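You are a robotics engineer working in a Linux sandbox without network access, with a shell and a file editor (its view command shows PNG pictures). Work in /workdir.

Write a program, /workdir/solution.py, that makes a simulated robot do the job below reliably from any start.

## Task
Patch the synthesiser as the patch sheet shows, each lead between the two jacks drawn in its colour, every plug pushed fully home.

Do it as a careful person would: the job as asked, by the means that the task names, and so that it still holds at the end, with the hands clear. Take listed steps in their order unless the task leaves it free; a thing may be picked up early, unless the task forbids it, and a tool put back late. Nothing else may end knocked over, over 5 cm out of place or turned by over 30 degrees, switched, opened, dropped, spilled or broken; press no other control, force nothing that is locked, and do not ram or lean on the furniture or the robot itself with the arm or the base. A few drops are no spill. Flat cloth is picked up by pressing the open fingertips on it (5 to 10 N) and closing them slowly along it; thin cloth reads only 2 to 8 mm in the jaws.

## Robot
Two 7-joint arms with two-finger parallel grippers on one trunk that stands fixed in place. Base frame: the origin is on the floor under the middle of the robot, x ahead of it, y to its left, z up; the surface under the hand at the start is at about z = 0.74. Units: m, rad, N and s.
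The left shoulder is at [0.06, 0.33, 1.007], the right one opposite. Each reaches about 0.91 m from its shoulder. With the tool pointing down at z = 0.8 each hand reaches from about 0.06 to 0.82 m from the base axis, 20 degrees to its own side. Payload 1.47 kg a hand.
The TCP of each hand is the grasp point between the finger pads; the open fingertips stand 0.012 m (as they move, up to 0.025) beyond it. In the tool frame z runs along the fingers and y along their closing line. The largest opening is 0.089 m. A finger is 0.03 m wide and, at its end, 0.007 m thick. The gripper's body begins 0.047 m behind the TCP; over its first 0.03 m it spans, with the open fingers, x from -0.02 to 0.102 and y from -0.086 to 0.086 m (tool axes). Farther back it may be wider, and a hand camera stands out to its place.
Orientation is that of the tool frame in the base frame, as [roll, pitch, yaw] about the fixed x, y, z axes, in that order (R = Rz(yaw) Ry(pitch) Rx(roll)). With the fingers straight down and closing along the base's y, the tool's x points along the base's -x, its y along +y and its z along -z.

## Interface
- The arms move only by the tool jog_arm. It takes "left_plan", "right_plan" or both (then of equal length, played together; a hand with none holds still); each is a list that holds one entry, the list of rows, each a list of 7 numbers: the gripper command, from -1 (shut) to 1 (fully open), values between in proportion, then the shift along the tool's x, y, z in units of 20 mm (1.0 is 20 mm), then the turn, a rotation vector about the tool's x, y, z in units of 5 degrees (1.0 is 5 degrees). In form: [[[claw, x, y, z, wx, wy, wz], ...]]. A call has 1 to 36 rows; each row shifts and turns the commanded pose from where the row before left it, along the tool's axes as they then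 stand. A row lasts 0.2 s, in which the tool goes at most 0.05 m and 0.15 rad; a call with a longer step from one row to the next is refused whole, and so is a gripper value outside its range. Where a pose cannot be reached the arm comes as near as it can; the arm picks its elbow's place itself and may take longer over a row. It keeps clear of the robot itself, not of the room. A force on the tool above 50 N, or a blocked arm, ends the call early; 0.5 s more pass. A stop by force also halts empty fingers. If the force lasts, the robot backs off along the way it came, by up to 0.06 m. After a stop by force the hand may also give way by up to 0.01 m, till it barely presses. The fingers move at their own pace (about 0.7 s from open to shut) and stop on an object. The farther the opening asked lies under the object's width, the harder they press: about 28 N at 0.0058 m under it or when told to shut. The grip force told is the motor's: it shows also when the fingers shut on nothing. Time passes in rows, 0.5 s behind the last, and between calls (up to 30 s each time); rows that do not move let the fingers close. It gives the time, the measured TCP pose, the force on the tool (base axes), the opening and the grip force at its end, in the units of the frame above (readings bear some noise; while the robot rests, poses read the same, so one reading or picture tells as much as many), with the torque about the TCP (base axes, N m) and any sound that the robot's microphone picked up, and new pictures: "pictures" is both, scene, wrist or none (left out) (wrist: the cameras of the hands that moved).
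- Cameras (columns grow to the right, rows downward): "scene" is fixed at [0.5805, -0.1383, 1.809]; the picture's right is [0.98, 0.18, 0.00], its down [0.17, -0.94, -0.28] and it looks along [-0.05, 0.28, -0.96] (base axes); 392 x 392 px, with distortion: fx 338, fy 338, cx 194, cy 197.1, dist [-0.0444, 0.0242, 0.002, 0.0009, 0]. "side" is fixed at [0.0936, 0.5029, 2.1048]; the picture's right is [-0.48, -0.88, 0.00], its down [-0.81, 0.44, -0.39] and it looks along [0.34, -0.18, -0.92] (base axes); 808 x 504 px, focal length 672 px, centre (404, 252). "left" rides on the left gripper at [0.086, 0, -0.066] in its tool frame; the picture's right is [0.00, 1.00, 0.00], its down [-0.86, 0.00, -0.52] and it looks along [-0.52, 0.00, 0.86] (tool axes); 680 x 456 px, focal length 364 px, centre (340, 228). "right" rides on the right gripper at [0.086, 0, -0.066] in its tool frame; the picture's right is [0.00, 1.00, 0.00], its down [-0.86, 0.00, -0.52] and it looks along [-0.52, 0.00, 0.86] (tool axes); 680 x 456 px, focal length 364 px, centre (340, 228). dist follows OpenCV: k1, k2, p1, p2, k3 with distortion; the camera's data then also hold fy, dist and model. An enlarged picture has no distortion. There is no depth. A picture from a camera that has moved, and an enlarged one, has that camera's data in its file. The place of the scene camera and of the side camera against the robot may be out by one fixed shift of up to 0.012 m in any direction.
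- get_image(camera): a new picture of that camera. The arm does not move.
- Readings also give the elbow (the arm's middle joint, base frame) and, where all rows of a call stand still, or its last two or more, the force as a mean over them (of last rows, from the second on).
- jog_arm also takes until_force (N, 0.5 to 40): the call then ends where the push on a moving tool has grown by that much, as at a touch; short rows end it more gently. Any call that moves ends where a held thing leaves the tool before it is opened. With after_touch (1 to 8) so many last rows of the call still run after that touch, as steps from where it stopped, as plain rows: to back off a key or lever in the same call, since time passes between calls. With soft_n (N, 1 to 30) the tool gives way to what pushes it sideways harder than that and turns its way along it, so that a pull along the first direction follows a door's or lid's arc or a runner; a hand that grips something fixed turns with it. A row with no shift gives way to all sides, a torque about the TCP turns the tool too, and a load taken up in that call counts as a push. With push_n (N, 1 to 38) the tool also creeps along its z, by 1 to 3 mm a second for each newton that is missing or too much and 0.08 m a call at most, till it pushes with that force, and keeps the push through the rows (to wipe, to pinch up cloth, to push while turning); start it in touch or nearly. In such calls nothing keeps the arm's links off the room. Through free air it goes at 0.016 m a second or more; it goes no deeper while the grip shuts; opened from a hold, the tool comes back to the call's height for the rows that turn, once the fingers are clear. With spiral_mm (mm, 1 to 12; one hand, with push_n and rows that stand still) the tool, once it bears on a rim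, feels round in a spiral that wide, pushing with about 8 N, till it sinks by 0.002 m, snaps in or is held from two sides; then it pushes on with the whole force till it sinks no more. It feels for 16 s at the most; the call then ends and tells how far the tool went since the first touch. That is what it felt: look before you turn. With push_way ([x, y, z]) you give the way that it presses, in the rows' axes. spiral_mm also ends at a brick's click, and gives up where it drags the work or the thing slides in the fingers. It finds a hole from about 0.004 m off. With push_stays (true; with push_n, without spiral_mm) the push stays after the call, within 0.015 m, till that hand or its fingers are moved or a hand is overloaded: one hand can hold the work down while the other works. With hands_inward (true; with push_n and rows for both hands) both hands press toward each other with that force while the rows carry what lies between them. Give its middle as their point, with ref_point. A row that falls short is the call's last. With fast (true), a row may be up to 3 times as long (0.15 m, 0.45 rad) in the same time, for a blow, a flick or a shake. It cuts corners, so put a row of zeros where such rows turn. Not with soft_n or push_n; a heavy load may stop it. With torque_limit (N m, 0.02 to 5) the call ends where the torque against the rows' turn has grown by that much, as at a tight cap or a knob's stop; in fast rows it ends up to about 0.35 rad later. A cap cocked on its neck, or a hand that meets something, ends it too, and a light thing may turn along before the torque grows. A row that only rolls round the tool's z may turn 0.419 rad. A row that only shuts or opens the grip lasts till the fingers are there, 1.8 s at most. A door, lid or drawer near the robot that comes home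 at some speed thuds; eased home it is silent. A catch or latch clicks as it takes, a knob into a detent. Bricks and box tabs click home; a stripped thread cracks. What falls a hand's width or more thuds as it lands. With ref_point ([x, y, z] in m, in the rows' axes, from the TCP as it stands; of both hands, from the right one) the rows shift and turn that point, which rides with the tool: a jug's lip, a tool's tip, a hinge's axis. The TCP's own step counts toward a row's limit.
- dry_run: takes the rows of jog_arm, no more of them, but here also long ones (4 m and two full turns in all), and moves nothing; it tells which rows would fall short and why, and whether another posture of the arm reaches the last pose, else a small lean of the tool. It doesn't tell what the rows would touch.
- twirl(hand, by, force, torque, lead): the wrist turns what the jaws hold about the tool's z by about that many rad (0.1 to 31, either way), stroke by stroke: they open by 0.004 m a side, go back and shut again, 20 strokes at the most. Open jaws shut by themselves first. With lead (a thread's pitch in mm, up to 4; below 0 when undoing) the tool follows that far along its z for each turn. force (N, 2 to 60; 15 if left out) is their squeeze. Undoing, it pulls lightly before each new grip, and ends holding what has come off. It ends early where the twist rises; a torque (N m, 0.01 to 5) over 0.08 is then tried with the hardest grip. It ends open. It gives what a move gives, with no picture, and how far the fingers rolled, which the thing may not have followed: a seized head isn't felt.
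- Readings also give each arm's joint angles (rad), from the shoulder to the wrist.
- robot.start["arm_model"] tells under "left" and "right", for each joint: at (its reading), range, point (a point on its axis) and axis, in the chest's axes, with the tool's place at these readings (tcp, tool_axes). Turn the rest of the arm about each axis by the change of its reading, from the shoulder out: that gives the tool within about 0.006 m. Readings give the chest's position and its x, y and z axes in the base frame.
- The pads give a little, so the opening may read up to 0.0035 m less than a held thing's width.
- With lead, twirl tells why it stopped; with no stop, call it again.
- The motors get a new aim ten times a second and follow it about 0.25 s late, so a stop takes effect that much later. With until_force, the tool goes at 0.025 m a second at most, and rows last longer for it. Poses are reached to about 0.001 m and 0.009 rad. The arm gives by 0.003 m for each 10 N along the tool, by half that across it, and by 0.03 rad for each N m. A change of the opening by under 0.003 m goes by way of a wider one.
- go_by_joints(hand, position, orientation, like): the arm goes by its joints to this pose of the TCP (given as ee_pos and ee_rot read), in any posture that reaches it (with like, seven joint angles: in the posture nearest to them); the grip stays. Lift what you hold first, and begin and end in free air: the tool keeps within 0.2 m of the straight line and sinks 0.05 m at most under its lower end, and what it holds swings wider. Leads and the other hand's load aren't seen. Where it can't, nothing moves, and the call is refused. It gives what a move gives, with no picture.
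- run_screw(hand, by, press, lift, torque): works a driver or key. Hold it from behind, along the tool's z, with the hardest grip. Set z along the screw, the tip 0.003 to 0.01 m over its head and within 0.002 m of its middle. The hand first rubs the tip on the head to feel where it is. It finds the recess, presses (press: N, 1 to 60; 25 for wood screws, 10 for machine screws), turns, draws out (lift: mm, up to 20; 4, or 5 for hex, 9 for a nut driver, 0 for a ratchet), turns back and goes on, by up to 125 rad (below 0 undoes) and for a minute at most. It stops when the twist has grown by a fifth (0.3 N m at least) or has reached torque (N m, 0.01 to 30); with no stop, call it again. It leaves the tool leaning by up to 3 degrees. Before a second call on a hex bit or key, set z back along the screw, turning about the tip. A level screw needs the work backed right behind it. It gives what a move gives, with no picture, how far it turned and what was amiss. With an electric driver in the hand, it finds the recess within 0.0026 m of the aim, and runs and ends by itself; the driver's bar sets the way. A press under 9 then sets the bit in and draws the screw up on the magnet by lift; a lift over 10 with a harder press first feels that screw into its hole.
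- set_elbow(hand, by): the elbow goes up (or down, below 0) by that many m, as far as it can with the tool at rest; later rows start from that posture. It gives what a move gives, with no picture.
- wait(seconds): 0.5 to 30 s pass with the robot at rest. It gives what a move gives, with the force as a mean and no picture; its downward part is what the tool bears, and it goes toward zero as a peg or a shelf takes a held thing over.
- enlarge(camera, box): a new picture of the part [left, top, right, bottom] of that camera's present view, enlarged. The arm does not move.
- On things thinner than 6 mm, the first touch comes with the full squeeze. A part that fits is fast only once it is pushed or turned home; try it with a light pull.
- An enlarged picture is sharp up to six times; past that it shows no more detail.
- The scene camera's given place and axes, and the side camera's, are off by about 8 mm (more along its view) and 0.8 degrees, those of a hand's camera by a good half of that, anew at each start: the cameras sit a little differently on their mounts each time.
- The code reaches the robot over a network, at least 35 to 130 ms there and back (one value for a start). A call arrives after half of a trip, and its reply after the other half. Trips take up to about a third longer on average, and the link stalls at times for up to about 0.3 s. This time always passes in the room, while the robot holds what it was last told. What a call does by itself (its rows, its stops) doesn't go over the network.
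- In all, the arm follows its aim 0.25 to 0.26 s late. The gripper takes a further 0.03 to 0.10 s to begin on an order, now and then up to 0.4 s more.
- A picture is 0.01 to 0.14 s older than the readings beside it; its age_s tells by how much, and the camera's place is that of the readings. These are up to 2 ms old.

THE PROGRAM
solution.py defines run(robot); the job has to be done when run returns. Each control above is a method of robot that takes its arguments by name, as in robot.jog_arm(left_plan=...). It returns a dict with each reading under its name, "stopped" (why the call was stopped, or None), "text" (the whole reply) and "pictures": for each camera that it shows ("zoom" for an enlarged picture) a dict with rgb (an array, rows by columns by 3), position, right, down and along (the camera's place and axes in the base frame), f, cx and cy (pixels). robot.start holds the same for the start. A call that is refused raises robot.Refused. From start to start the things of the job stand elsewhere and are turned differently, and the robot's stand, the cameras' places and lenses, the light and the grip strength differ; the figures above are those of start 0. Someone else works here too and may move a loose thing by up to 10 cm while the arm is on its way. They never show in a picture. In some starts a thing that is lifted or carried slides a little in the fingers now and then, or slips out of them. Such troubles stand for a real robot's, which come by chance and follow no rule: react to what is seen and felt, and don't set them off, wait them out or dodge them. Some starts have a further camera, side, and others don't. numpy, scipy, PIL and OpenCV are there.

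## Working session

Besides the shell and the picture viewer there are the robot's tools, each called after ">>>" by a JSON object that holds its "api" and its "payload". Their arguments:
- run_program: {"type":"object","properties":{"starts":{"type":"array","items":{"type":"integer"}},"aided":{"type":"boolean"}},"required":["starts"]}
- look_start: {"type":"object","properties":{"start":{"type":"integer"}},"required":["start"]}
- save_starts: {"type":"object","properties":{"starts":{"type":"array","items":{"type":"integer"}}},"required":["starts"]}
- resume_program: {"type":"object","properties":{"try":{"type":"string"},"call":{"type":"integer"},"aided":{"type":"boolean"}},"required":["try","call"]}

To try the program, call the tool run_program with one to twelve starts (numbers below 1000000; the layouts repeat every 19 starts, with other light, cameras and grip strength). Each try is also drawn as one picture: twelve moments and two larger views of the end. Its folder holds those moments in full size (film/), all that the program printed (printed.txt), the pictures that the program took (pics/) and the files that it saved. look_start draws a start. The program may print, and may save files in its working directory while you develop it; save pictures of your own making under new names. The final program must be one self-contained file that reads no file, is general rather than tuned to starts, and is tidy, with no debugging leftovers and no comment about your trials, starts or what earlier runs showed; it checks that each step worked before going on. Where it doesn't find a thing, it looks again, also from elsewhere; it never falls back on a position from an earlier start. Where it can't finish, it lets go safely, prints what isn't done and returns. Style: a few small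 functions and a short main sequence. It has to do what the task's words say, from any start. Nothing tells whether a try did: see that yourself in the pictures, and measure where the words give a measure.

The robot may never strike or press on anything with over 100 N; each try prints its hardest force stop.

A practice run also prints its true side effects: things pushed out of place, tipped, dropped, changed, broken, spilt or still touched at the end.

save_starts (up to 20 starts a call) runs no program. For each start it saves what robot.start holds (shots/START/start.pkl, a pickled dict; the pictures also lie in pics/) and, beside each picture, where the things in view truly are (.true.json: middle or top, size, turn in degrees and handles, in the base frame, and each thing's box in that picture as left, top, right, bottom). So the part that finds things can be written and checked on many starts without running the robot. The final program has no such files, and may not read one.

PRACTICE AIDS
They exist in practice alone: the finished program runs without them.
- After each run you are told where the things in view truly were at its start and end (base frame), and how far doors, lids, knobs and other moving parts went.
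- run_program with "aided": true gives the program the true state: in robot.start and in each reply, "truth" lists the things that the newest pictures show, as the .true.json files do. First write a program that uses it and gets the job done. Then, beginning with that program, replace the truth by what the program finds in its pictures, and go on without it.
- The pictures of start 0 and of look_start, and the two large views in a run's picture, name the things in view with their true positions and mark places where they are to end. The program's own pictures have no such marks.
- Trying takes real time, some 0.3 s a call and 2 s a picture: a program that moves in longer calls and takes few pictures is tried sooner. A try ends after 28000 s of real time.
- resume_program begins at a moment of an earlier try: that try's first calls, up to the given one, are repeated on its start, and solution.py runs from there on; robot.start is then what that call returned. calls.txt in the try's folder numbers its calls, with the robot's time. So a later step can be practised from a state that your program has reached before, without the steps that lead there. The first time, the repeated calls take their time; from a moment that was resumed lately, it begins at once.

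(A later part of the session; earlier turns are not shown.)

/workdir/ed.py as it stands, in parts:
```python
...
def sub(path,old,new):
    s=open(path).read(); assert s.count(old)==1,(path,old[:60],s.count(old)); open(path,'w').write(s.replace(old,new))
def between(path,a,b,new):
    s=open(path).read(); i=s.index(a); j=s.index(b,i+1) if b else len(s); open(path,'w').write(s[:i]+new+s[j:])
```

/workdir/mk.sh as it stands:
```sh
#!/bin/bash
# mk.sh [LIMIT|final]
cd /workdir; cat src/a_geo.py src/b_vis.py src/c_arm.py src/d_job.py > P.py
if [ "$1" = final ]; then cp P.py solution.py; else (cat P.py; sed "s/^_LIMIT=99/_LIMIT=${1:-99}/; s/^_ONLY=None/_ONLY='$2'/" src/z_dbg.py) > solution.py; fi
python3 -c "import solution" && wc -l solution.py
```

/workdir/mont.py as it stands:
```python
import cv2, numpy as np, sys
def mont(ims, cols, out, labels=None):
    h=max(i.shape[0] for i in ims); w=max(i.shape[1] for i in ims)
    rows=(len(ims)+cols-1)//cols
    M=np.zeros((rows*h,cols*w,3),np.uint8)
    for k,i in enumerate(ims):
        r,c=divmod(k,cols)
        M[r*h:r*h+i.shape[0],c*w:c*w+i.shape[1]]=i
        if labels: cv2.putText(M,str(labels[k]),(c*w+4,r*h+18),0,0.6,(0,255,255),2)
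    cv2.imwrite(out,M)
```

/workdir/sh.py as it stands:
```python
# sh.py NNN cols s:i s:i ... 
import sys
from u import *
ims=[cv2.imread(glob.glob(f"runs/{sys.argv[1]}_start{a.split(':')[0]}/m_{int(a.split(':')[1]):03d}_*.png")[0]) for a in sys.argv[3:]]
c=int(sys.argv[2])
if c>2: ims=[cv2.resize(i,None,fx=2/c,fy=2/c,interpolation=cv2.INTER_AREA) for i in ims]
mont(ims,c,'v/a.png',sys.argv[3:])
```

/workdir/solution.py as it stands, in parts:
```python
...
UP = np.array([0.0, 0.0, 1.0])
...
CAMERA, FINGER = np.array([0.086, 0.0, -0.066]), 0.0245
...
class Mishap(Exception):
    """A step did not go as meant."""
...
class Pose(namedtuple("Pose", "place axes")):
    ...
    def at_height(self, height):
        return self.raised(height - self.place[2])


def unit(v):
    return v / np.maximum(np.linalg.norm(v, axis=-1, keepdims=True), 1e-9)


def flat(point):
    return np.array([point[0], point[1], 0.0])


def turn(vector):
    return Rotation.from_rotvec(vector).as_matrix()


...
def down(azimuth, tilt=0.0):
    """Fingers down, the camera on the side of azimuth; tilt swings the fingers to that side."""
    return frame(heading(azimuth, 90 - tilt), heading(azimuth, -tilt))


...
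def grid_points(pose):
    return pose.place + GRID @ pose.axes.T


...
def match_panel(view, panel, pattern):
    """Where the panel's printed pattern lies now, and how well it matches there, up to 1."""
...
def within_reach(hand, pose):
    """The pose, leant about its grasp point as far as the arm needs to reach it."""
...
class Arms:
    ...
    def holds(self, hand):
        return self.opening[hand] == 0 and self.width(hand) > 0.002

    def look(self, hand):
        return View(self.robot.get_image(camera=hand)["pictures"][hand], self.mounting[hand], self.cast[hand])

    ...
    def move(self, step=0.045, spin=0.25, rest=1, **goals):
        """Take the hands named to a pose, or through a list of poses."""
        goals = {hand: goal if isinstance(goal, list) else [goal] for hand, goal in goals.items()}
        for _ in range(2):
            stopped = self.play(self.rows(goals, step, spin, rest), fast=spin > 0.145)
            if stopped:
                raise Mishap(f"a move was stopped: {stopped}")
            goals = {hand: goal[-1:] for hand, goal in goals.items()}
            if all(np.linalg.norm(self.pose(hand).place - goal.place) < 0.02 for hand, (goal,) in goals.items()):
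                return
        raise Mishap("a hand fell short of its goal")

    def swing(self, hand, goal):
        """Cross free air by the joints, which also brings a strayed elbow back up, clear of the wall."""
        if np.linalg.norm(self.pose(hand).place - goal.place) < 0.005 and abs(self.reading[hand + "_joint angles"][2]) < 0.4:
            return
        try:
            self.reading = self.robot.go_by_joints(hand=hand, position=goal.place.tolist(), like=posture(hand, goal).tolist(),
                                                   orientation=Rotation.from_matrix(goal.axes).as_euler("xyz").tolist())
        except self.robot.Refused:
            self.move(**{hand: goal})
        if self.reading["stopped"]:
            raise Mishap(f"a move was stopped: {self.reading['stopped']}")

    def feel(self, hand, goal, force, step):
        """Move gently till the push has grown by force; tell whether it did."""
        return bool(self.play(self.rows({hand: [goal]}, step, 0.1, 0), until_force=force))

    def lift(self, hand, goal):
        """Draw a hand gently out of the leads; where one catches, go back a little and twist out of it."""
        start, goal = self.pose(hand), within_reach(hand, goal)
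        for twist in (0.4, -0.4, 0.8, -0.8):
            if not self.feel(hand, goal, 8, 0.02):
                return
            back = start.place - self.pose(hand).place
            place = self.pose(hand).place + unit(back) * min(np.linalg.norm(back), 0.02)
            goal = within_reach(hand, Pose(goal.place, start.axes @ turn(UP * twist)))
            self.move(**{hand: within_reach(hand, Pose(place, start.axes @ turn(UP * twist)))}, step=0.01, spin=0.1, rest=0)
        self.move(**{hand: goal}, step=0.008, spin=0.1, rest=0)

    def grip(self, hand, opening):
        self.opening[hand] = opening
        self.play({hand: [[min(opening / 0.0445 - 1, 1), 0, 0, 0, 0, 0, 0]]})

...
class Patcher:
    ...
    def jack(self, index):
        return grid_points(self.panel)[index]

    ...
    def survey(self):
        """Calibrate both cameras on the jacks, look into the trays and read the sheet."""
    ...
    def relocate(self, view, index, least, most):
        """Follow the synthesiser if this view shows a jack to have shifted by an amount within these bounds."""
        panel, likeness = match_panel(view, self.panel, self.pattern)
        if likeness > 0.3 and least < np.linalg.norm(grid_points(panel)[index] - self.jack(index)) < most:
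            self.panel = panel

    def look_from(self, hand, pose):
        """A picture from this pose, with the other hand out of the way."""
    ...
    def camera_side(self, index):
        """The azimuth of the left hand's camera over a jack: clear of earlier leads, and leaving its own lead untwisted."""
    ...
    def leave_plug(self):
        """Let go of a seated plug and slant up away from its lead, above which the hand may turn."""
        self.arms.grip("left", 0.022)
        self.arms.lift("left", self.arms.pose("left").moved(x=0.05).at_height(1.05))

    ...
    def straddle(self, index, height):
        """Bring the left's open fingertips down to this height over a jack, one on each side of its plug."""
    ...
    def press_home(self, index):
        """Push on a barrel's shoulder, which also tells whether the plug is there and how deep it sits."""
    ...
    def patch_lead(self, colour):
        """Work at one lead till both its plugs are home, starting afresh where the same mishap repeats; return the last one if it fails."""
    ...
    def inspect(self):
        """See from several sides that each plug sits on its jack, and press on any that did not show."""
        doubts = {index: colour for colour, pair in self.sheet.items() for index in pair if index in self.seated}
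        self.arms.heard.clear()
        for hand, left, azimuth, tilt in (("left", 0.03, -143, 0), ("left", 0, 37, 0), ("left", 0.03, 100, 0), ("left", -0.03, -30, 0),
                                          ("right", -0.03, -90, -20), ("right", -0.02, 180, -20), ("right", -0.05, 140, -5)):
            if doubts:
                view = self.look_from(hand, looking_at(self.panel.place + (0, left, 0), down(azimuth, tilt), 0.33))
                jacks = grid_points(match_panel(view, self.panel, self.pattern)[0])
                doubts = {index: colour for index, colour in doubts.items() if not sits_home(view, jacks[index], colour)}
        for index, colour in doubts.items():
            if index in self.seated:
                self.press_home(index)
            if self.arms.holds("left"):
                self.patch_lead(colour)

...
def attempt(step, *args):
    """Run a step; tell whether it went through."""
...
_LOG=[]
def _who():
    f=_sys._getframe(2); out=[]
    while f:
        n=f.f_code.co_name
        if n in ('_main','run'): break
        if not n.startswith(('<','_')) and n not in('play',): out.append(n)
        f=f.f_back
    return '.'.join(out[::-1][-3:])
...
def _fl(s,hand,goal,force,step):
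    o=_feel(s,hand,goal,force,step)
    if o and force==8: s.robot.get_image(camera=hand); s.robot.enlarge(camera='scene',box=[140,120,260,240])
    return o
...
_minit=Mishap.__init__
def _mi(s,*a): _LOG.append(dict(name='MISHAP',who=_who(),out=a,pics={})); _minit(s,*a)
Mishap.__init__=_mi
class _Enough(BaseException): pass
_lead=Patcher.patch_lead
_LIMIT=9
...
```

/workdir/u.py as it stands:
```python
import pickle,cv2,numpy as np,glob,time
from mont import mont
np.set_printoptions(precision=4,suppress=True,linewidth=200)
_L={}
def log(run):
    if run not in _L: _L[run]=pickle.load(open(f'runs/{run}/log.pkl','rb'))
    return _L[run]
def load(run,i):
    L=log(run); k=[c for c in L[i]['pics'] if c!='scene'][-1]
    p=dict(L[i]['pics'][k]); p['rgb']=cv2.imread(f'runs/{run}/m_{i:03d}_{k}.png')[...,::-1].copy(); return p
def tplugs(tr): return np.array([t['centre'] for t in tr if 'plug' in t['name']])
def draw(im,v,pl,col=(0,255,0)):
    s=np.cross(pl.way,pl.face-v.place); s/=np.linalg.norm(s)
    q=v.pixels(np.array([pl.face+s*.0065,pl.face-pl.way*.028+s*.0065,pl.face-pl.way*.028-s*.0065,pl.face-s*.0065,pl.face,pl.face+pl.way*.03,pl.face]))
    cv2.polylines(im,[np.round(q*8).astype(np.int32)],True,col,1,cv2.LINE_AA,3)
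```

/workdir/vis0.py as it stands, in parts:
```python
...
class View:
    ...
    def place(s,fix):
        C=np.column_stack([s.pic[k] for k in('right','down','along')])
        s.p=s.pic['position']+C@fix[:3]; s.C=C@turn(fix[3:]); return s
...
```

View /workdir/v/a.png

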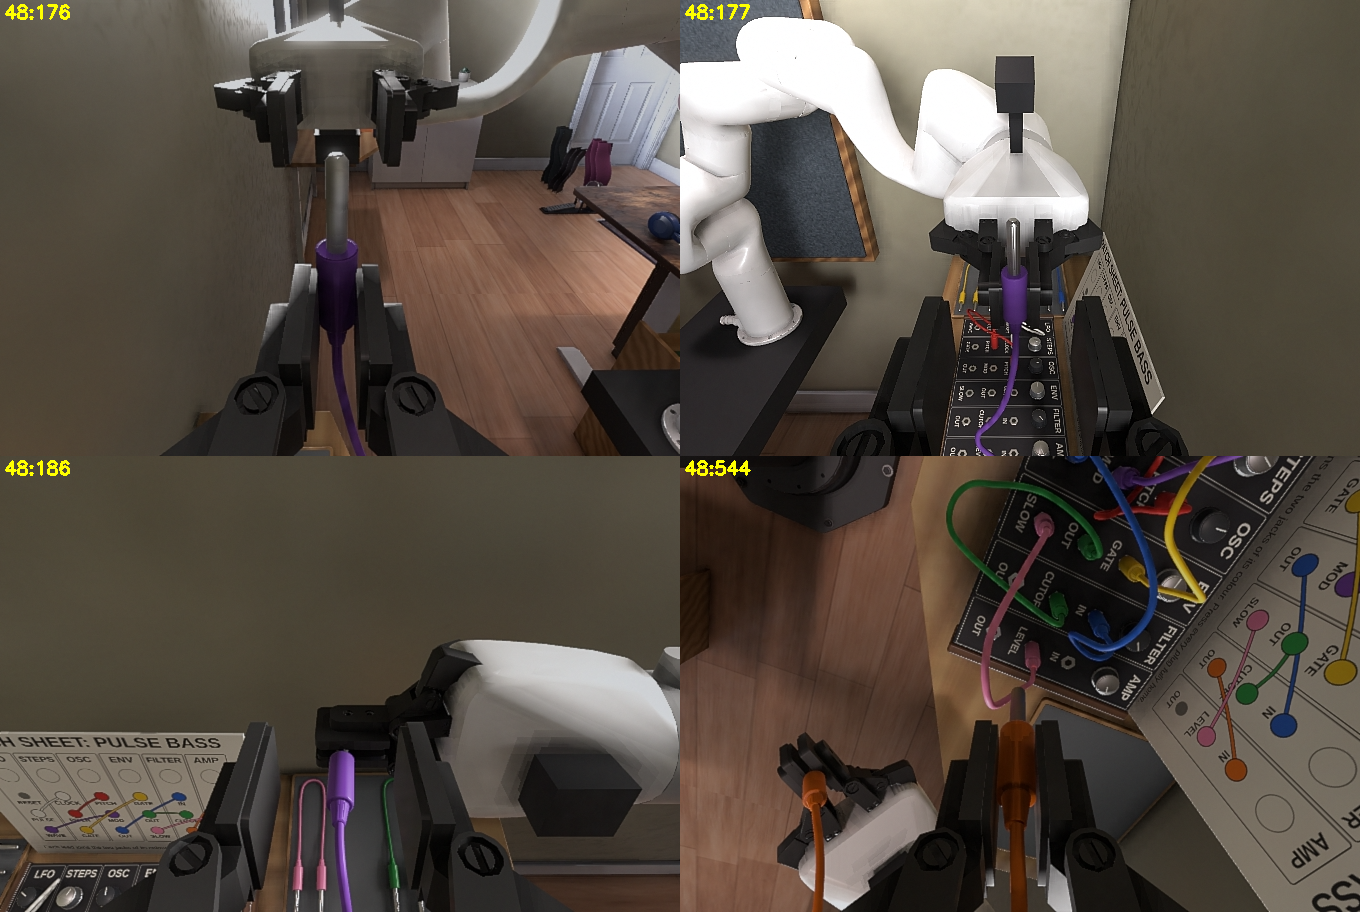

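```bash
cd /workdir; python3 sm.py 017 8 | cut -c1-170; python3 lg.py 017_start21 566 600 | cut -c1-150; diff <(sed -n '/def insert/,/def [a-z_]*(self, colour/p' sol_017.py | head -50) /dev/null | cut -c1-170
```

```text
== 017_start14 S=(0.53,0.16) n=191 t=302 real=11min elbow 0.276@185 : stopped in row 4 (left hand): the arm was blocked (forearm on something outside); the commanded pose
   137 red SNAG l z0.862 F[1.6, 2.1, -3.4] M[-0.1, -0.04, -0.08]
   141 red SNAG l z0.859 F[0.8, 1.7, -1.9] M[-0.01, 0.06, 0.02]
   145 red SNAG l z0.864 F[1.3, 2.7, -2.7] M[-0.03, -0.01, -0.04]
   149 red SNAG l z0.863 F[1.4, 0.9, -2.3] M[-0.03, 0.03, -0.02]
   153 red SNAG l z0.867 F[0.8, 2.2, -3.1] M[-0.01, 0.03, 0.0]
   157 red SNAG l z0.860 F[2.5, 0.7, -2.2] M[-0.01, 0.02, -0.01]
   173 red panel 51.8mm like 0.77
   185 red inspect.move: the left forearm leant on something, up to 17 N
== 017_start17 S=(0.51,0.14) n=167 t=258 real=9min elbow 0.291@161 : stopped in row 4 (left hand): the arm was blocked (forearm on something outside); the commanded pose 
   69 white panel 100.3mm like 0.46
   161 red inspect.move: the left forearm leant on something, up to 26 N
   162 red inspect.move: a move was stopped: stopped in row 4 (left hand): the arm was blocked (forearm on somethin
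== 017_start18 S=(0.51,0.15) n=386 t=610 real=20min elbow 0.285@161 : stopped in row 4 (left hand): the arm was blocked (forearm on something outside); the commanded pose
   161 red inspect.move: the left forearm leant on something, up to 23 N
   166 purple fetch.search.swing: the left forearm leant on something, up to 18 N
   354 blue went [ -1.    0.7 -31.4] snap
   373 blue went [ -1.6   0.8 -36.9] snap
   380 blue inspect.move: the left forearm leant on something, up to 35 N
   381 blue inspect.move: a move was stopped: stopped in row 4 (left hand): the arm was blocked (forearm on somethin
== 017_start20 S=(0.52,0.15) n=724 t=1145 real=39min elbow 0.274@481 the tool passed its limit at 58 N (the readings are from after the stop) (hand on the other arm); the
   137 red SNAG l z0.865 F[1.4, 2.1, -1.2] M[-0.04, -0.04, -0.02]
   141 red SNAG l z0.866 F[1.5, 1.1, -2.9] M[-0.05, -0.01, -0.07]
   145 red SNAG l z0.957 F[-0.3, -0.3, -2.5] M[0.03, 0.0, -0.01]
   299 yellow went [  0.7   0.5 -15.4] NOSNAP
   309 yellow plug_first.insert.press_home: a plug did not go home
   318 yellow went [ -0.6   0.1 -25.1] NOSNAP
   328 yellow plug_first.insert.press_home: a plug did not go home
   329 yellow let_go.grip: heard: thud
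== 017_start21 S=(0.57,0.16) n=616 t=965 real=35min elbow 0.253@611 leads 8.0 mishaps 0
   500 pink SNAG l z0.956 F[-0.1, -0.9, -2.3] M[0.08, -0.04, 0.01]
   575 orange SNAG l z0.866 F[3.3, 1.3, -2.6] M[-0.04, 0.01, -0.03]
   579 orange SNAG l z0.866 F[1.9, 1.4, -3.4] M[0.0, 0.01, -0.06]
   583 orange SNAG l z0.865 F[1.2, 2.2, -2.0] M[-0.03, -0.04, 0.0]
== 017_start26 S=(0.53,0.19) n=497 t=875 real=31min elbow 0.225@161 he tool passed its limit at 67 N (the readings are from after the stop) (hand on the other arm); the c
   359 blue take.move: a move was stopped: stopped in row 1 (left hand): the arm was blocked; the commanded pose 
   368 blue take: the left hand missed a barrel
   377 blue take: the left hand missed a barrel
   386 blue unplug: a seated plug could not be gripped again
   419 blue fetch: its plug was not gripped
   456 green take: the left hand missed a barrel
   466 green take: the left hand missed a barrel
   469 green let_go.move: a move was stopped: stopped in row 16 (left hand): the force on the tool passed its limit 
== 017_start29 S=(0.58,0.15) n=190 t=306 real=10min elbow 0.228@4 the tool passed its limit at 66 N (the readings are from after the stop) (hand on the other arm); the co
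   78 white take: its plug was not seen in the right hand
   83 white take: its plug was not seen in the right hand
   92 white unplug: a seated plug could not be gripped again
   113 white fetch: it was no longer where it had been seen
   134 white fetch: it was no longer where it had been seen
   161 red take: its plug was not seen in the right hand
   167 red take: its plug was not seen in the right hand
   170 red let_go.move: a move was stopped: stopped in row 14 (right hand): the force on the tool passed its limit
== 017_start32 S=(0.52,0.14) n=396 t=635 real=22min elbow 0.289@169 : stopped in row 4 (left hand): the arm was blocked (forearm on something outside); the commanded pose
   85 white panel 38.6mm like 0.79
   157 red went [ -1.6   0.  -33.4] snap
   216 purple went [ -0.4   4.3 -32.5] snap
   390 blue inspect.move: the left forearm leant on something, up to 41 N
   391 blue inspect.move: a move was stopped: stopped in row 4 (left hand): the arm was blocked (forearm on somethin
566 insert note [([0.5259,0.0896,0.7906]),[([-0.0009,0.,0.0333]),([-0.0033,0.,1.]),1.0],[115]]
568 plug_first.insert.relocate PANEL (1.2,-0.2,0.0) 0.64
569 plug_first.insert.move t=898 r11 L(0.525,0.090,0.868) w12.8
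571 plug_first.insert.relocate PANEL (0.7,-1.2,0.0) 0.45
572 plug_first.insert.move t=900 r10 L(0.525,0.091,0.858) w12.8
573 plug_first.insert.push t=905 r26 L(0.526,0.090,0.826) w12.8 the left tool went since the first touch: [0.0002, 0.0002, -0.0186] | heard: snap | st
574 plug_first.insert.grip t=906 r6 L(0.526,0.090,0.827) w25.6
575 insert.lift.feel t=909 r14 L(0.528,0.090,0.866) w25.1 F(3,1,-3) TOUCH
578 insert.lift.move t=910 r5 L(0.528,0.069,0.853) w25.8
579 insert.lift.feel t=912 r7 L(0.530,0.071,0.866) w25.3 F(2,1,-3) TOUCH
582 insert.lift.move t=914 r8 L(0.529,0.070,0.855) w26.2 F(2,3,0)
583 insert.lift.feel t=916 r7 L(0.529,0.073,0.865) w24.9 F(1,2,-2) TOUCH
586 insert.lift.move t=918 r9 L(0.528,0.070,0.857) w25.6
587 insert.lift.feel t=925 r17 L(0.528,0.070,0.999) w25.6
588 take.swing t=930 r11 L(0.438,-0.048,1.034) w25.6
589 take.move t=930 r1 L(0.439,-0.048,1.012) w39.6
591 take PLUG orange fit 0.81 (0.442,-0.050,0.923) way (-0.39,-0.42,-0.82)
592 take.move t=933 r4 L(0.455,-0.035,0.949) w39.6
593 take.pinch.grip t=935 r4 L(0.455,-0.035,0.949) w12.7
594 take.grip t=936 r2 R(0.438,-0.065,0.902) w34.9
595 take.move t=937 r3 R(0.478,-0.104,0.902) w34.9
596 plug_second.move t=941 r12 L(0.601,0.037,0.964) w12.7 R(0.549,-0.257,1.020) w34.9
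597 insert note [([0.6003,0.0373,0.7906]),[([0.0008,0.,0.0328]),([0.0018,-0.,1.]),1.0],[-60]]
599 plug_second.insert.relocate PANEL (1.4,-0.5,0.0) 0.51
1,50d0
<     def insert(self, index, azimuth):
<         """From above a jack, push the left hand's plug home, let go and rise clear; tell whether it found the hole."""
<         arms, both = self.arms, self.arms.holds("right")
<         self.relocate(arms.look("left"), index, 0.004, 0.2)
<         arms.move(left=[self.over_jack(index, azimuth, 0.08), self.over_jack(index, azimuth, 0.015)], step=0.025, rest=2)
<         if not arms.holds("left") or arms.holds("right") != both:
<             raise Mishap("a plug slipped out on the way to its jack")
<         self.relocate(arms.look("left"), index, 0.0015, 0.01)
<         arms.move(left=self.over_jack(index, azimuth, 0.003), step=0.006, rest=0)
<         arms.heard.clear()
<         arms.push("left", push_n=26, spiral_mm=7)
<         if "snap" not in arms.heard and arms.pose("left").place[2] > self.over_jack(index, azimuth, -0.014).place[2]:
<             arms.move(left=arms.pose("left").raised(0.02), step=0.008, rest=0)
<             arms.lift("left", 0.99)
<             return False
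<         self.seated[index] = azimuth
<         arms.grip("left", 0.026)
<         if "snap" in arms.heard:
<             arms.lift("left", 1.0)
<         else:
<             self.press_home(index)
<         return True
< 
<     def straddle(self, index, height):
<         """Bring the left's open fingertips down to this height over a jack, one on each side of its plug."""
<         arms, pose = self.arms, Pose(self.jack(index) + UP * (height + FINGER), down(self.seated[index]))
<         arms.opening["left"] = 0.026
<         if np.linalg.norm(flat(arms.pose("left").place - pose.place)) > 0.01:
<             self.rise()
<             arms.swing("left", within_reach("left", pose.at_height(1.02)))
<         arms.move(left=[pose.at_height(min(arms.pose("left").place[2], 0.9)), pose], step=0.02)
< 
<     def press_home(self, index):
<         """Push on a barrel's shoulder, which also tells whether the plug is there and how deep it sits."""
<         arms = self.arms
<         self.straddle(index, BARREL + 0.013)
<         arms.grip("left", 0.009)
<         arms.feel("left", arms.pose("left").raised(-0.024), 30, 0.0015)
<         proud = arms.pose("left").place[2] - self.jack(index)[2] - FINGER - BARREL
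<         arms.grip("left", 0.026)
<         if proud > 0.002:
<             self.unplug(index)
<         else:
<             arms.lift("left", 1.0)
<         if proud < -0.004:
<             del self.seated[index]
<         if abs(proud + 0.001) > 0.003:
<             raise Mishap("a plug did not go home")
< 
<     def unplug(self, index):
```

```bash
cd /workdir; cat > snag.py <<'E'
import sys,glob,re
from u import *
from scipy.spatial.transform import Rotation as R
for pat in sys.argv[1:]:
  for d in sorted(glob.glob(f'runs/{pat}')):
    L=log(d[5:]); lead=''; n=0; last=-99
    for i,r in enumerate(L):
        if r['name']=='note' and r['who']=='lead': lead=r['out'][0]
        if r['name']=='MISHAP': break
        if 'lift.feel' in r['who'] and r.get('stopped'):
            first=i-last>6; last=i
            if not first: continue
            h='left' if 'left_plan' in r['opts'] else 'right'
            A=R.from_euler('xyz',r[h+'_ee_rot']).as_matrix(); F=np.array(r[h+'_force'])@A; M=np.array(r[h+'_moment'])@A
            r0=np.cross(F,M)/(F@F); p=r0+F*(-0.05-r0[2])/F[2]; q=r0+F*(r[h+'_ee_pos'][2]-0.83-r0[2])/F[2]
            print(d[5:],i,lead,r['who'].split('.')[-3],'z%.3f'%r[h+'_ee_pos'][2],'az%.0f'%np.degrees(np.arctan2(A[1,0],A[0,0])),'F',F.round(1),'at-50',(p[:2]*1000).round(0),'anchor',(q[:2]*1000).round(0))
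E
python3 snag.py '017*' '020*' '021*'
```

```text
017_start14 137 red insert z0.862 az115 F [1.2 2.3 3.4] at-50 [ 15. -33.] anchor [44. 24.]
017_start20 137 red insert z0.865 az115 F [1.3 2.2 1.2] at-50 [-38. -91.] anchor [56. 63.]
017_start21 500 pink insert z0.956 az115 F [-0.8 -0.4  2.3] at-50 [ -7. -21.] anchor [-66. -55.]
017_start21 575 orange insert z0.866 az115 F [-0.2  3.5  2.6] at-50 [ 13. -58.] anchor [ 7. 59.]
021_start1234 556 orange leave_plug z0.866 az115 F [-0.6  3.2  5. ] at-50 [ 15. -33.] anchor [ 5. 24.]
021_start222 556 orange leave_plug z0.866 az115 F [-0.3  1.8  3. ] at-50 [ -8. -42.] anchor [-17.  12.]
021_start24680 480 pink leave_plug z0.907 az114 F [-2.1  1.6  3.8] at-50 [ 44. -13.] anchor [-28.  39.]
021_start24680 568 orange leave_plug z0.869 az115 F [-0.2  3.9  4.4] at-50 [  1. -54.] anchor [-3. 24.]
021_start333 565 orange leave_plug z0.867 az115 F [-1.9  2.8  4. ] at-50 [ 23. -44.] anchor [-19.  17.]
021_start45 415 green leave_plug z0.959 az0 F [-1.6  0.3  3.8] at-50 [ 37. -23.] anchor [-36. -10.]
021_start48 552 orange leave_plug z0.866 az115 F [-0.1  2.7  5.1] at-50 [ -0. -32.] anchor [-2. 14.]
021_start5678 481 pink leave_plug z0.914 az116 F [-2.2  1.   3.5] at-50 [ 44. -11.] anchor [-42.  29.]
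021_start5678 570 orange leave_plug z0.854 az115 F [-1.6  2.6  3.8] at-50 [  7. -21.] anchor [-24.  31.]
021_start58 280 yellow leave_plug z0.931 az115 F [ 0.6  0.3 -0.6] at-50 [47. -2.] anchor [-113.  -75.]
021_start58 419 green leave_plug z0.878 az0 F [-3.4  0.1  3.3] at-50 [ 42. -31.] anchor [-58. -29.]
021_start777777 485 pink leave_plug z0.911 az115 F [-2.8  0.7  3.4] at-50 [52. -8.] anchor [-58.  18.]
021_start777777 573 orange leave_plug z0.858 az115 F [-1.7  2.4  4.2] at-50 [ -1. -31.] anchor [-33.  13.]
```

```bash
cd /workdir; python3 sh.py 021 3 5678:473 5678:482 5678:483 24680:481 24680:482 45:416 45:417 58:420 58:421 58:428 58:429 777777:486
```

```text
(no output)
```

View /workdir/v/a.png

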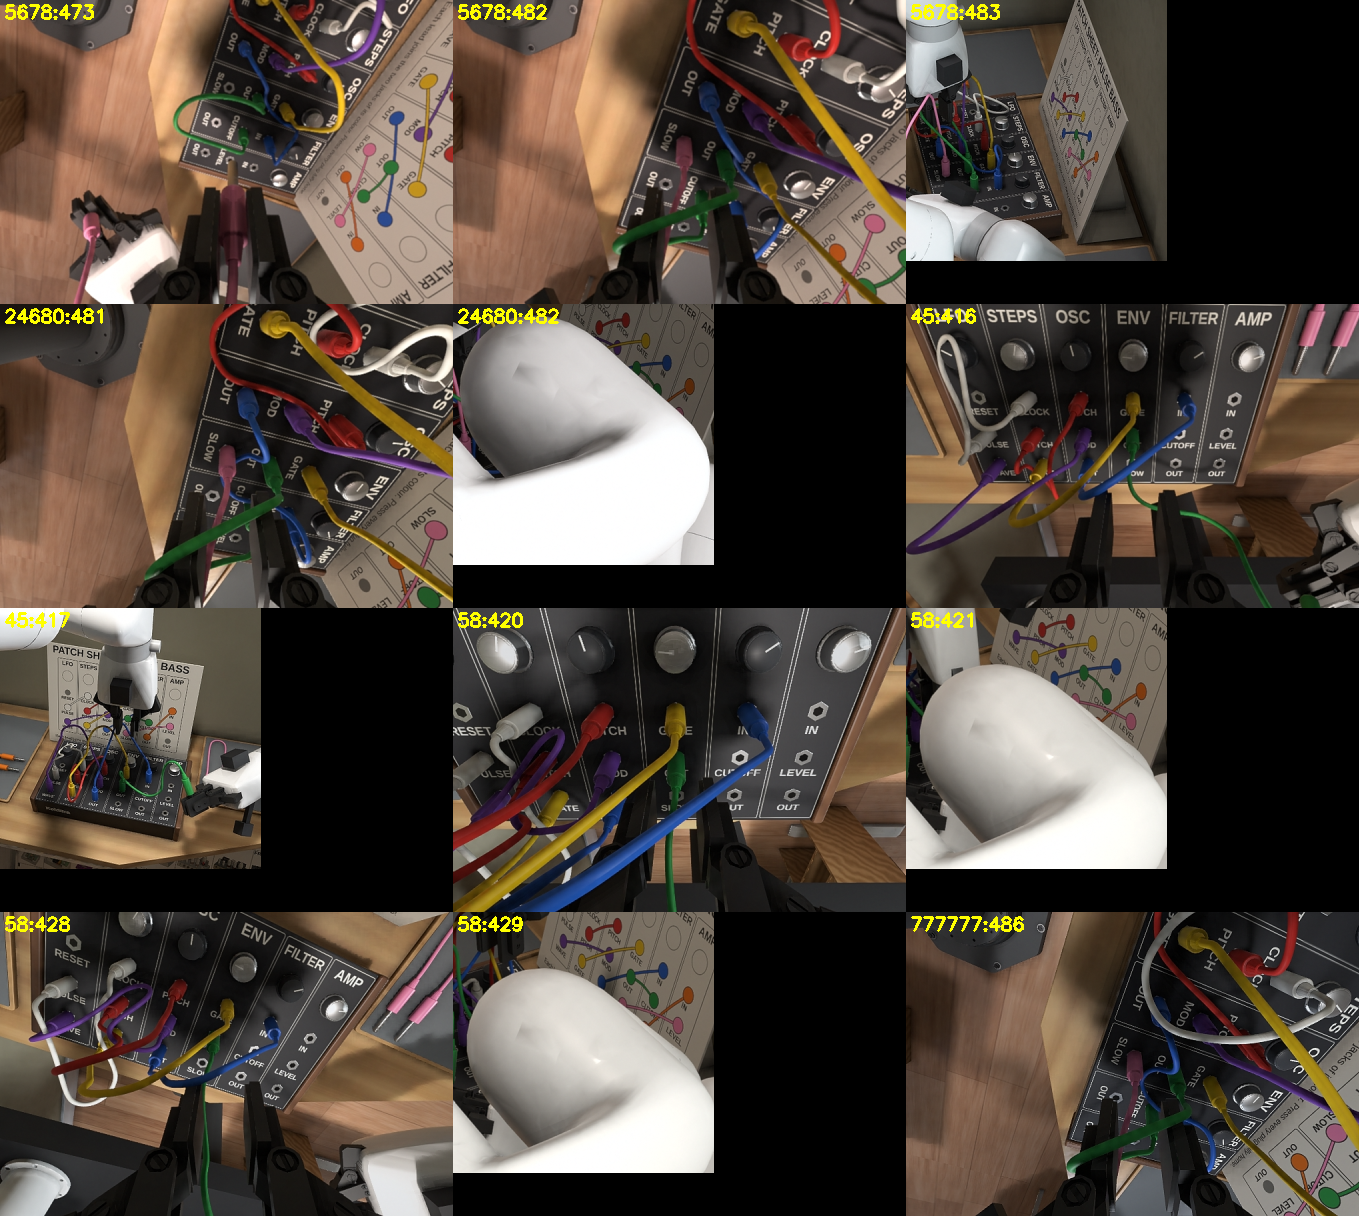

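```bash
cd /workdir; for s in 222 1234 24680 333; do python3 sm.py 021 60 | awk "/^== 021_start$s /{f=1;print;next} /^==/{f=0} f" | grep -v "SNAG" | cut -c1-125 | head -24; done
```

```text
== 021_start222 S=(0.52,0.14) n=979 t=1504 real=61min elbow 0.224@311 All leads are patched. / leads 8.0 mishaps 4
   571 orange leave_plug.lift.move: stopped in row 23 (right hand): the held thing left the tool; the commanded pose is now t
   572 orange leave_plug.lift.move: a move was stopped: stopped in row 23 (right hand): the held thing left the tool; the com
   576 orange unplug.move: heard: pop
   577 orange unplug.lift.feel: heard: pop
   601 orange catch.lift.move: heard: pop
   605 orange catch: its loose plug was not seen
   609 orange catch: its loose plug was not seen
   664 orange panel 17.0mm like 0.74
   881 green catch.pinch_shaft: the right hand missed a plug's shaft
== 021_start1234 S=(0.51,0.15) n=806 t=1218 real=51min elbow 0.220@209 All leads are patched. / leads 8.0 mishaps 3
   278 yellow went [  0.2  -0.3 -15.3] NOSNAP
   571 orange leave_plug.lift.move: stopped in row 20 (right hand): the held thing left the tool; the commanded pose is now t
   572 orange leave_plug.lift.move: a move was stopped: stopped in row 20 (right hand): the held thing left the tool; the com
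   576 orange unplug.move: heard: pop
   592 orange catch: its loose plug was lost from sight
   602 orange catch.pinch_shaft: the right hand missed a plug's shaft
   614 orange panel 19.4mm like 0.64
   619 orange went [  3.4  -1.6 -32.1] snap
== 021_start24680 S=(0.51,0.15) n=1992 t=3294 real=108min elbow 0.275@1578 g was not gripped; the right hand missed a plug's 
   509 pink panel 30.0mm like 0.60
   514 pink went [ -0.3   1.2 -37.9] snap
   584 orange leave_plug.lift.move: heard: thud
   584 orange leave_plug.lift.move: stopped in row 4 (right hand): the held thing left the tool; the commanded pose is now th
   585 orange leave_plug.lift.move: a move was stopped: stopped in row 4 (right hand): the held thing left the tool; the comm
   613 orange leave_plug.lift.feel: stopped in row 2 (left hand): the held thing left the tool; the commanded pose is now the
   618 orange unplug: a seated plug could not be gripped again
   626 orange unplug.move: heard: pop
   645 orange catch.lift.move: heard: pop
   649 orange catch: its loose plug was not seen
   653 orange catch: its loose plug was not seen
   689 orange fetch.pick_up.move: a move was stopped: stopped in row 4 (left hand): the force on the tool passed its limit a
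   718 orange fetch.pick_up.move: a move was stopped: stopped in row 3 (left hand): the force on the tool passed its limit a
   727 orange panel 22.2mm like 0.62
   745 orange panel 22.1mm like 0.61
   753 orange panel 22.2mm like 0.61
   761 orange panel 22.4mm like 0.64
   769 orange panel 22.6mm like 0.60
   775 orange panel 22.1mm like 0.54
   781 orange panel 22.2mm like 0.63
   796 orange press_home.unplug.move: heard: pop
   802 green panel 25.0mm like 0.66
   807 green went [ 2.5 -5.5 -4.6] NOSNAP
== 021_start333 S=(0.58,0.15) n=2614 t=4046 real=138min elbow 0.238@1527  N (the readings are from after the stop); the comma
   580 orange leave_plug.lift.move: stopped in row 36 (right hand): the held thing left the tool; the commanded pose is now t
   581 orange leave_plug.lift.move: a move was stopped: stopped in row 36 (right hand): the held thing left the tool; the com
   591 orange withdraw.lift.move: a move was stopped: stopped in row 5 (left hand): the force on the tool passed its limit a
   593 orange look_from.withdraw.move: heard: pop
   605 orange unplug: a seated plug could not be gripped again
   650 orange fetch.lift.move: heard: pop
   679 orange panel 64.9mm like 0.07
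   682 orange panel 65.0mm like 0.09
   684 orange went [ 4.2 -1.5 -0.2] NOSNAP
   687 orange went [-4.1  4.9 -0.6] NOSNAP
   699 orange plug_first: a plug would not go into its jack
   719 orange panel 64.3mm like 0.08
   722 orange panel 66.0mm like 0.08
   724 orange went [-8.2 -2.9 -0.3] NOSNAP
   727 orange went [-6.5  1.  -0.4] NOSNAP
   739 orange plug_first: a plug would not go into its jack
   790 orange panel 63.2mm like 0.08
   793 orange panel 65.7mm like 0.09
   795 orange went [-10.8  -6.7  -0.8] NOSNAP
   798 orange went [-6.2 -3.  -1.9] NOSNAP
   810 orange plug_first: a plug would not go into its jack
   822 orange panel 90.4mm like 0.12
   840 orange panel 84.9mm like 0.36
```

```bash
cd /workdir; cp -r src src_v4; cat ed.py; python3 - <<'E'
from ed import *
between(A,'    def lift(self, hand, goal):','    def grip(self, hand, opening):','''    def give_way(self, hand):
        """Tip a hand about its knuckles the way a caught lead pulls it, so that the lead can slip off."""
        pose = self.pose(hand)
        lever = pose.axes[:, 2] * 0.07
        twist = flat(self.reading[hand + "_moment"] + np.cross(lever, self.reading[hand + "_force"]))
        if np.linalg.norm(twist) > 0.08:
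            tip = turn(unit(twist) * 0.35)
            axes = tip @ pose.axes if (tip @ pose.axes)[2, 2] < -0.7 else pose.axes
            self.feel(hand, within_reach(hand, Pose(pose.place - lever + tip @ lever + UP * 0.01, axes)), 8, 0.01)

    def lift(self, hand, goal):
        """Draw a hand gently up out of the leads, giving way to any that catches it."""
        if not self.feel(hand, within_reach(hand, goal), 5, 0.02):
            return
        for force in (5, 5, 5, 6, 7, 9, 12):
            self.give_way(hand)
            above = within_reach(hand, self.pose(hand).at_height(goal.place[2]))
            if not self.feel(hand, above, force, 0.02):
                break
        self.move(**{hand: [above, within_reach(hand, goal)]}, step=0.015, spin=0.14, rest=0)

''')
between(J,'    def straddle(self, index, height):','    def press_home(self, index):','''    def straddle(self, index, height):
        """Bring the left's open fingertips down to this height over a jack, one on each side of its plug."""
        def above(height):
            return within_reach("left", Pose(self.jack(index) + UP * (height + FINGER), down(self.camera_side(index))))

        arms = self.arms
        arms.grip("left", 0.024)
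        if np.linalg.norm(arms.pose("left").place - above(height).place) > 0.05:
            self.relocate(self.look_from("left", above(0.22)), index, 0.004, 0.2)
            arms.move(left=above(0.075), step=0.025, rest=2)
            self.relocate(arms.look("left"), index, 0.0015, 0.01)
            arms.move(left=above(0.07), rest=0)
        if arms.feel("left", above(height), 12, 0.01):
            self.leave_plug()
            raise Mishap("the fingers could not get down beside a plug")

''')
sub(J,'''                jacks = grid_points(match_panel(view, self.panel, self.pattern)[0])
''','''                self.relocate(view, 0, 0.004, 0.2)
                jacks = grid_points(match_panel(view, self.panel, self.pattern)[0])
''')
sub(D,"if o and force==8: s.robot.get_image(camera=hand); s.robot.enlarge(camera='scene',box=[140,120,260,240])","if o and step==0.02: s.robot.get_image(camera=hand)")
sub(D,"def _mi(s,*a): _LOG.append(dict(name='MISHAP',who=_who(),out=a,pics={})); _minit(s,*a)","""_MAXM=8
def _mi(s,*a):
    _LOG.append(dict(name='MISHAP',who=_who(),out=a,pics={})); _minit(s,*a)
    if sum(x['name']=='MISHAP' for x in _LOG)>_MAXM: raise _Enough()""")
sub(A,'''raise Mishap(f"a move was stopped: {stopped}")''','''raise Mishap("a move was stopped")''')
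sub(A,'''raise Mishap(f"a move was stopped: {self.reading['stopped']}")''','''raise Mishap("a move was stopped")''')
E
cat > x/t1.py <<'E'

_MAXM=2
def _main(robot):
    p=Patcher(robot); p.survey()
    for c in p.sheet: p.patch_lead(c)
    for k,press in ((12,0),(9,0),(12,1),(13,1),(17,1)):
        _LOG.append(dict(name='note',who='lead',out=('again%d'%k,),pics={}))
        if press: attempt(p.press_home,k)
        elif attempt(p.straddle,k,0.012): p.leave_plug()
        if p.arms.holds('left'): break
E
./mk.sh 9 green,pink,orange; cat x/t1.py >> solution.py; python3 -c "import solution"
```

```text
A,V,J,G,D='src/c_arm.py','src/b_vis.py','src/d_job.py','src/a_geo.py','src/z_dbg.py'
def sub(path,old,new):
    s=open(path).read(); assert s.count(old)==1,(path,old[:60],s.count(old)); open(path,'w').write(s.replace(old,new))
def between(path,a,b,new):
    s=open(path).read(); i=s.index(a); j=s.index(b,i+1) if b else len(s); open(path,'w').write(s[:i]+new+s[j:])
1118 solution.py
```

>>> {"api": "run_program", "payload": {"starts": [48,5678,24680,777777], "aided": true}}

```text
start 48: the program ran to its end; ended at 466 s after 222 calls; force stops 0; side effects: patch orange a is still touched; patch orange is still touched; picture: runs/022_start48/film.png
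truly, at the start (base frame, m): synthesiser cable middle [0.773, -0.154, 0.751]; synthesiser cable plug middle [0.672, -0.138, 0.754], turned -89.0 degrees; synthesiser cable plug middle [0.673, -0.172, 0.754], turned -89.0 degrees; synthesiser cable middle [0.64, 0.491, 0.751]; synthesiser cable plug middle [0.623, 0.39, 0.754], turned 0.0 degrees; synthesiser cable plug middle [0.656, 0.39, 0.754], turned 0.0 degrees; synthesiser cable middle [0.775, -0.292, 0.751]; synthesiser cable plug middle [0.674, -0.276, 0.754], turned -89.0 degrees; synthesiser cable plug middle [0.674, -0.31, 0.754], turned -89.0 degrees; synthesiser cable middle [0.502, 0.491, 0.751]; synthesiser cable plug middle [0.485, 0.39, 0.754], turned 0.0 degrees; synthesiser cable plug middle [0.518, 0.39, 0.754], turned 0.0 degrees; synthesiser cable middle [0.709, 0.491, 0.751]; synthesiser cable plug middle [0.692, 0.39, 0.754], turned 0.0 degrees; synthesiser cable plug middle [0.725, 0.39, 0.754], turned 0.0 degrees; synthesiser cable middle [0.774, -0.223, 0.751]
truly, at the end (base frame, m): synthesiser cable middle [0.773, -0.154, 0.751]; synthesiser cable plug middle [0.672, -0.138, 0.754], turned -89.0 degrees; synthesiser cable plug middle [0.673, -0.172, 0.754], turned -89.0 degrees; synthesiser cable middle [0.64, 0.491, 0.751]; synthesiser cable plug middle [0.623, 0.39, 0.754], turned 0.0 degrees; synthesiser cable plug middle [0.656, 0.39, 0.754], turned 0.0 degrees; synthesiser cable middle [0.774, -0.29, 0.751]; synthesiser cable plug middle [0.673, -0.268, 0.755], turned -91.0 degrees; synthesiser cable plug middle [0.674, -0.31, 0.755], turned -89.0 degrees; synthesiser cable middle [0.502, 0.491, 0.751]; synthesiser cable plug middle [0.485, 0.39, 0.754], turned 0.0 degrees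; synthesiser cable plug middle [0.518, 0.39, 0.754], turned 0.0 degrees; synthesiser cable middle [0.709, 0.491, 0.751]; synthesiser cable plug middle [0.692, 0.39, 0.754], turned 0.0 degrees; synthesiser cable plug middle [0.725, 0.39, 0.754], turned 0.0 degrees; synthesiser cable middle [0.54, 0.111, 0.82]
leads 2.5 mishaps 0

start 5678: the program ran to its end; ended at 515 s after 234 calls; force stops 0; side effects: none; picture: runs/022_start5678/film.png
truly, at the start (base frame, m): synthesiser cable middle [0.818, -0.201, 0.751]; synthesiser cable plug middle [0.717, -0.184, 0.754], turned -90.0 degrees; synthesiser cable plug middle [0.717, -0.217, 0.754], turned -90.0 degrees; synthesiser cable middle [0.704, 0.453, 0.751]; synthesiser cable plug middle [0.69, 0.352, 0.754], turned 2.0 degrees; synthesiser cable plug middle [0.724, 0.353, 0.754], turned 2.0 degrees; synthesiser cable middle [0.818, -0.339, 0.751]; synthesiser cable plug middle [0.717, -0.322, 0.754], turned -90.0 degrees; synthesiser cable plug middle [0.717, -0.355, 0.754], turned -90.0 degrees; synthesiser cable middle [0.566, 0.449, 0.751]; synthesiser cable plug middle [0.552, 0.348, 0.754], turned 2.0 degrees; synthesiser cable plug middle [0.586, 0.349, 0.754], turned 2.0 degrees; synthesiser cable middle [0.773, 0.455, 0.751]; synthesiser cable plug middle [0.759, 0.354, 0.754], turned 2.0 degrees; synthesiser cable plug middle [0.793, 0.355, 0.754], turned 2.0 degrees; synthesiser cable middle [0.818, -0.27, 0.751]
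truly, at the end (base frame, m): synthesiser cable middle [0.817, -0.2, 0.751]; synthesiser cable plug middle [0.717, -0.186, 0.754], turned -88.0 degrees; synthesiser cable plug middle [0.717, -0.217, 0.755], turned -90.0 degrees; synthesiser cable middle [0.704, 0.453, 0.751]; synthesiser cable plug middle [0.69, 0.352, 0.754], turned 2.0 degrees; synthesiser cable plug middle [0.724, 0.353, 0.754], turned 2.0 degrees; synthesiser cable middle [0.817, -0.338, 0.751]; synthesiser cable plug middle [0.716, -0.319, 0.754], turned -92.0 degrees; synthesiser cable plug middle [0.717, -0.355, 0.754], turned -90.0 degrees; synthesiser cable middle [0.566, 0.449, 0.751]; synthesiser cable plug middle [0.552, 0.348, 0.754], turned 2.0 degrees; synthesiser cable plug middle [0.585, 0.349, 0.754], turned 1.0 degrees; synthesiser cable middle [0.773, 0.455, 0.751]; synthesiser cable plug middle [0.759, 0.354, 0.754], turned 2.0 degrees; synthesiser cable plug middle [0.793, 0.355, 0.754], turned 2.0 degrees; synthesiser cable middle [0.591, 0.073, 0.819]
leads 3.0 mishaps 0

start 24680: the program ran to its end; ended at 503 s after 231 calls; force stops 0; side effects: none; picture: runs/022_start24680/film.png
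truly, at the start (base frame, m): synthesiser cable middle [0.718, -0.15, 0.751]; synthesiser cable plug middle [0.617, -0.133, 0.754], turned -90.0 degrees; synthesiser cable plug middle [0.617, -0.167, 0.754], turned -90.0 degrees; synthesiser cable middle [0.607, 0.499, 0.751]; synthesiser cable plug middle [0.591, 0.398, 0.754], turned 1.0 degrees; synthesiser cable plug middle [0.625, 0.399, 0.754], turned 1.0 degrees; synthesiser cable middle [0.718, -0.288, 0.751]; synthesiser cable plug middle [0.617, -0.271, 0.754], turned -90.0 degrees; synthesiser cable plug middle [0.617, -0.305, 0.754], turned -90.0 degrees; synthesiser cable middle [0.469, 0.498, 0.751]; synthesiser cable plug middle [0.453, 0.397, 0.754], turned 1.0 degrees; synthesiser cable plug middle [0.487, 0.397, 0.754], turned 1.0 degrees; synthesiser cable middle [0.676, 0.5, 0.751]; synthesiser cable plug middle [0.66, 0.399, 0.754], turned 1.0 degrees; synthesiser cable plug middle [0.694, 0.399, 0.754], turned 1.0 degrees; synthesiser cable middle [0.718, -0.219, 0.751]
truly, at the end (base frame, m): synthesiser cable middle [0.718, -0.15, 0.751]; synthesiser cable plug middle [0.617, -0.133, 0.754], turned -90.0 degrees; synthesiser cable plug middle [0.617, -0.167, 0.754], turned -90.0 degrees; synthesiser cable middle [0.607, 0.499, 0.751]; synthesiser cable plug middle [0.591, 0.398, 0.754], turned 1.0 degrees; synthesiser cable plug middle [0.625, 0.399, 0.754], turned 1.0 degrees; synthesiser cable middle [0.717, -0.288, 0.751]; synthesiser cable plug middle [0.616, -0.269, 0.754], turned -91.0 degrees; synthesiser cable plug middle [0.617, -0.305, 0.755], turned -90.0 degrees; synthesiser cable middle [0.469, 0.498, 0.751]; synthesiser cable plug middle [0.453, 0.397, 0.754], turned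 1.0 degrees; synthesiser cable plug middle [0.487, 0.397, 0.754], turned 1.0 degrees; synthesiser cable middle [0.676, 0.5, 0.751]; synthesiser cable plug middle [0.66, 0.399, 0.754], turned 1.0 degrees; synthesiser cable plug middle [0.694, 0.399, 0.754], turned 1.0 degrees; synthesiser cable middle [0.49, 0.114, 0.821]
leads 3.0 mishaps 0

start 777777: the program ran to its end; ended at 472 s after 226 calls; force stops 0; side effects: patch green a is still touched; patch green is still touched; picture: runs/022_start777777/film.png
truly, at the start (base frame, m): synthesiser cable middle [0.768, -0.2, 0.751]; synthesiser cable plug middle [0.667, -0.183, 0.754], turned -90.0 degrees; synthesiser cable plug middle [0.667, -0.217, 0.754], turned -90.0 degrees; synthesiser cable middle [0.642, 0.447, 0.751]; synthesiser cable plug middle [0.627, 0.346, 0.754], turned 1.0 degrees; synthesiser cable plug middle [0.661, 0.346, 0.754], turned 1.0 degrees; synthesiser cable middle [0.768, -0.338, 0.751]; synthesiser cable plug middle [0.667, -0.321, 0.754], turned -90.0 degrees; synthesiser cable plug middle [0.667, -0.355, 0.754], turned -90.0 degrees; synthesiser cable middle [0.504, 0.444, 0.751]; synthesiser cable plug middle [0.489, 0.344, 0.754], turned 1.0 degrees; synthesiser cable plug middle [0.523, 0.344, 0.754], turned 1.0 degrees; synthesiser cable middle [0.711, 0.448, 0.751]; synthesiser cable plug middle [0.696, 0.347, 0.754], turned 1.0 degrees; synthesiser cable plug middle [0.73, 0.348, 0.754], turned 1.0 degrees; synthesiser cable middle [0.768, -0.269, 0.751]
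truly, at the end (base frame, m): synthesiser cable middle [0.768, -0.2, 0.751]; synthesiser cable plug middle [0.667, -0.183, 0.754], turned -90.0 degrees; synthesiser cable plug middle [0.667, -0.217, 0.755], turned -90.0 degrees; synthesiser cable middle [0.642, 0.447, 0.751]; synthesiser cable plug middle [0.627, 0.346, 0.755], turned 1.0 degrees; synthesiser cable plug middle [0.661, 0.346, 0.754], turned 1.0 degrees; synthesiser cable middle [0.768, -0.338, 0.751]; synthesiser cable plug middle [0.667, -0.321, 0.754], turned -90.0 degrees; synthesiser cable plug middle [0.667, -0.355, 0.754], turned -90.0 degrees; synthesiser cable middle [0.504, 0.444, 0.751]; synthesiser cable plug middle [0.489, 0.344, 0.754], turned 1.0 degrees; synthesiser cable plug middle [0.522, 0.344, 0.754], turned 1.0 degrees; synthesiser cable middle [0.711, 0.448, 0.751]; synthesiser cable plug middle [0.696, 0.347, 0.755], turned 1.0 degrees; synthesiser cable plug middle [0.73, 0.348, 0.754], turned 1.0 degrees; synthesiser cable middle [0.549, 0.039, 0.882]
leads 2.5 mishaps 0
```

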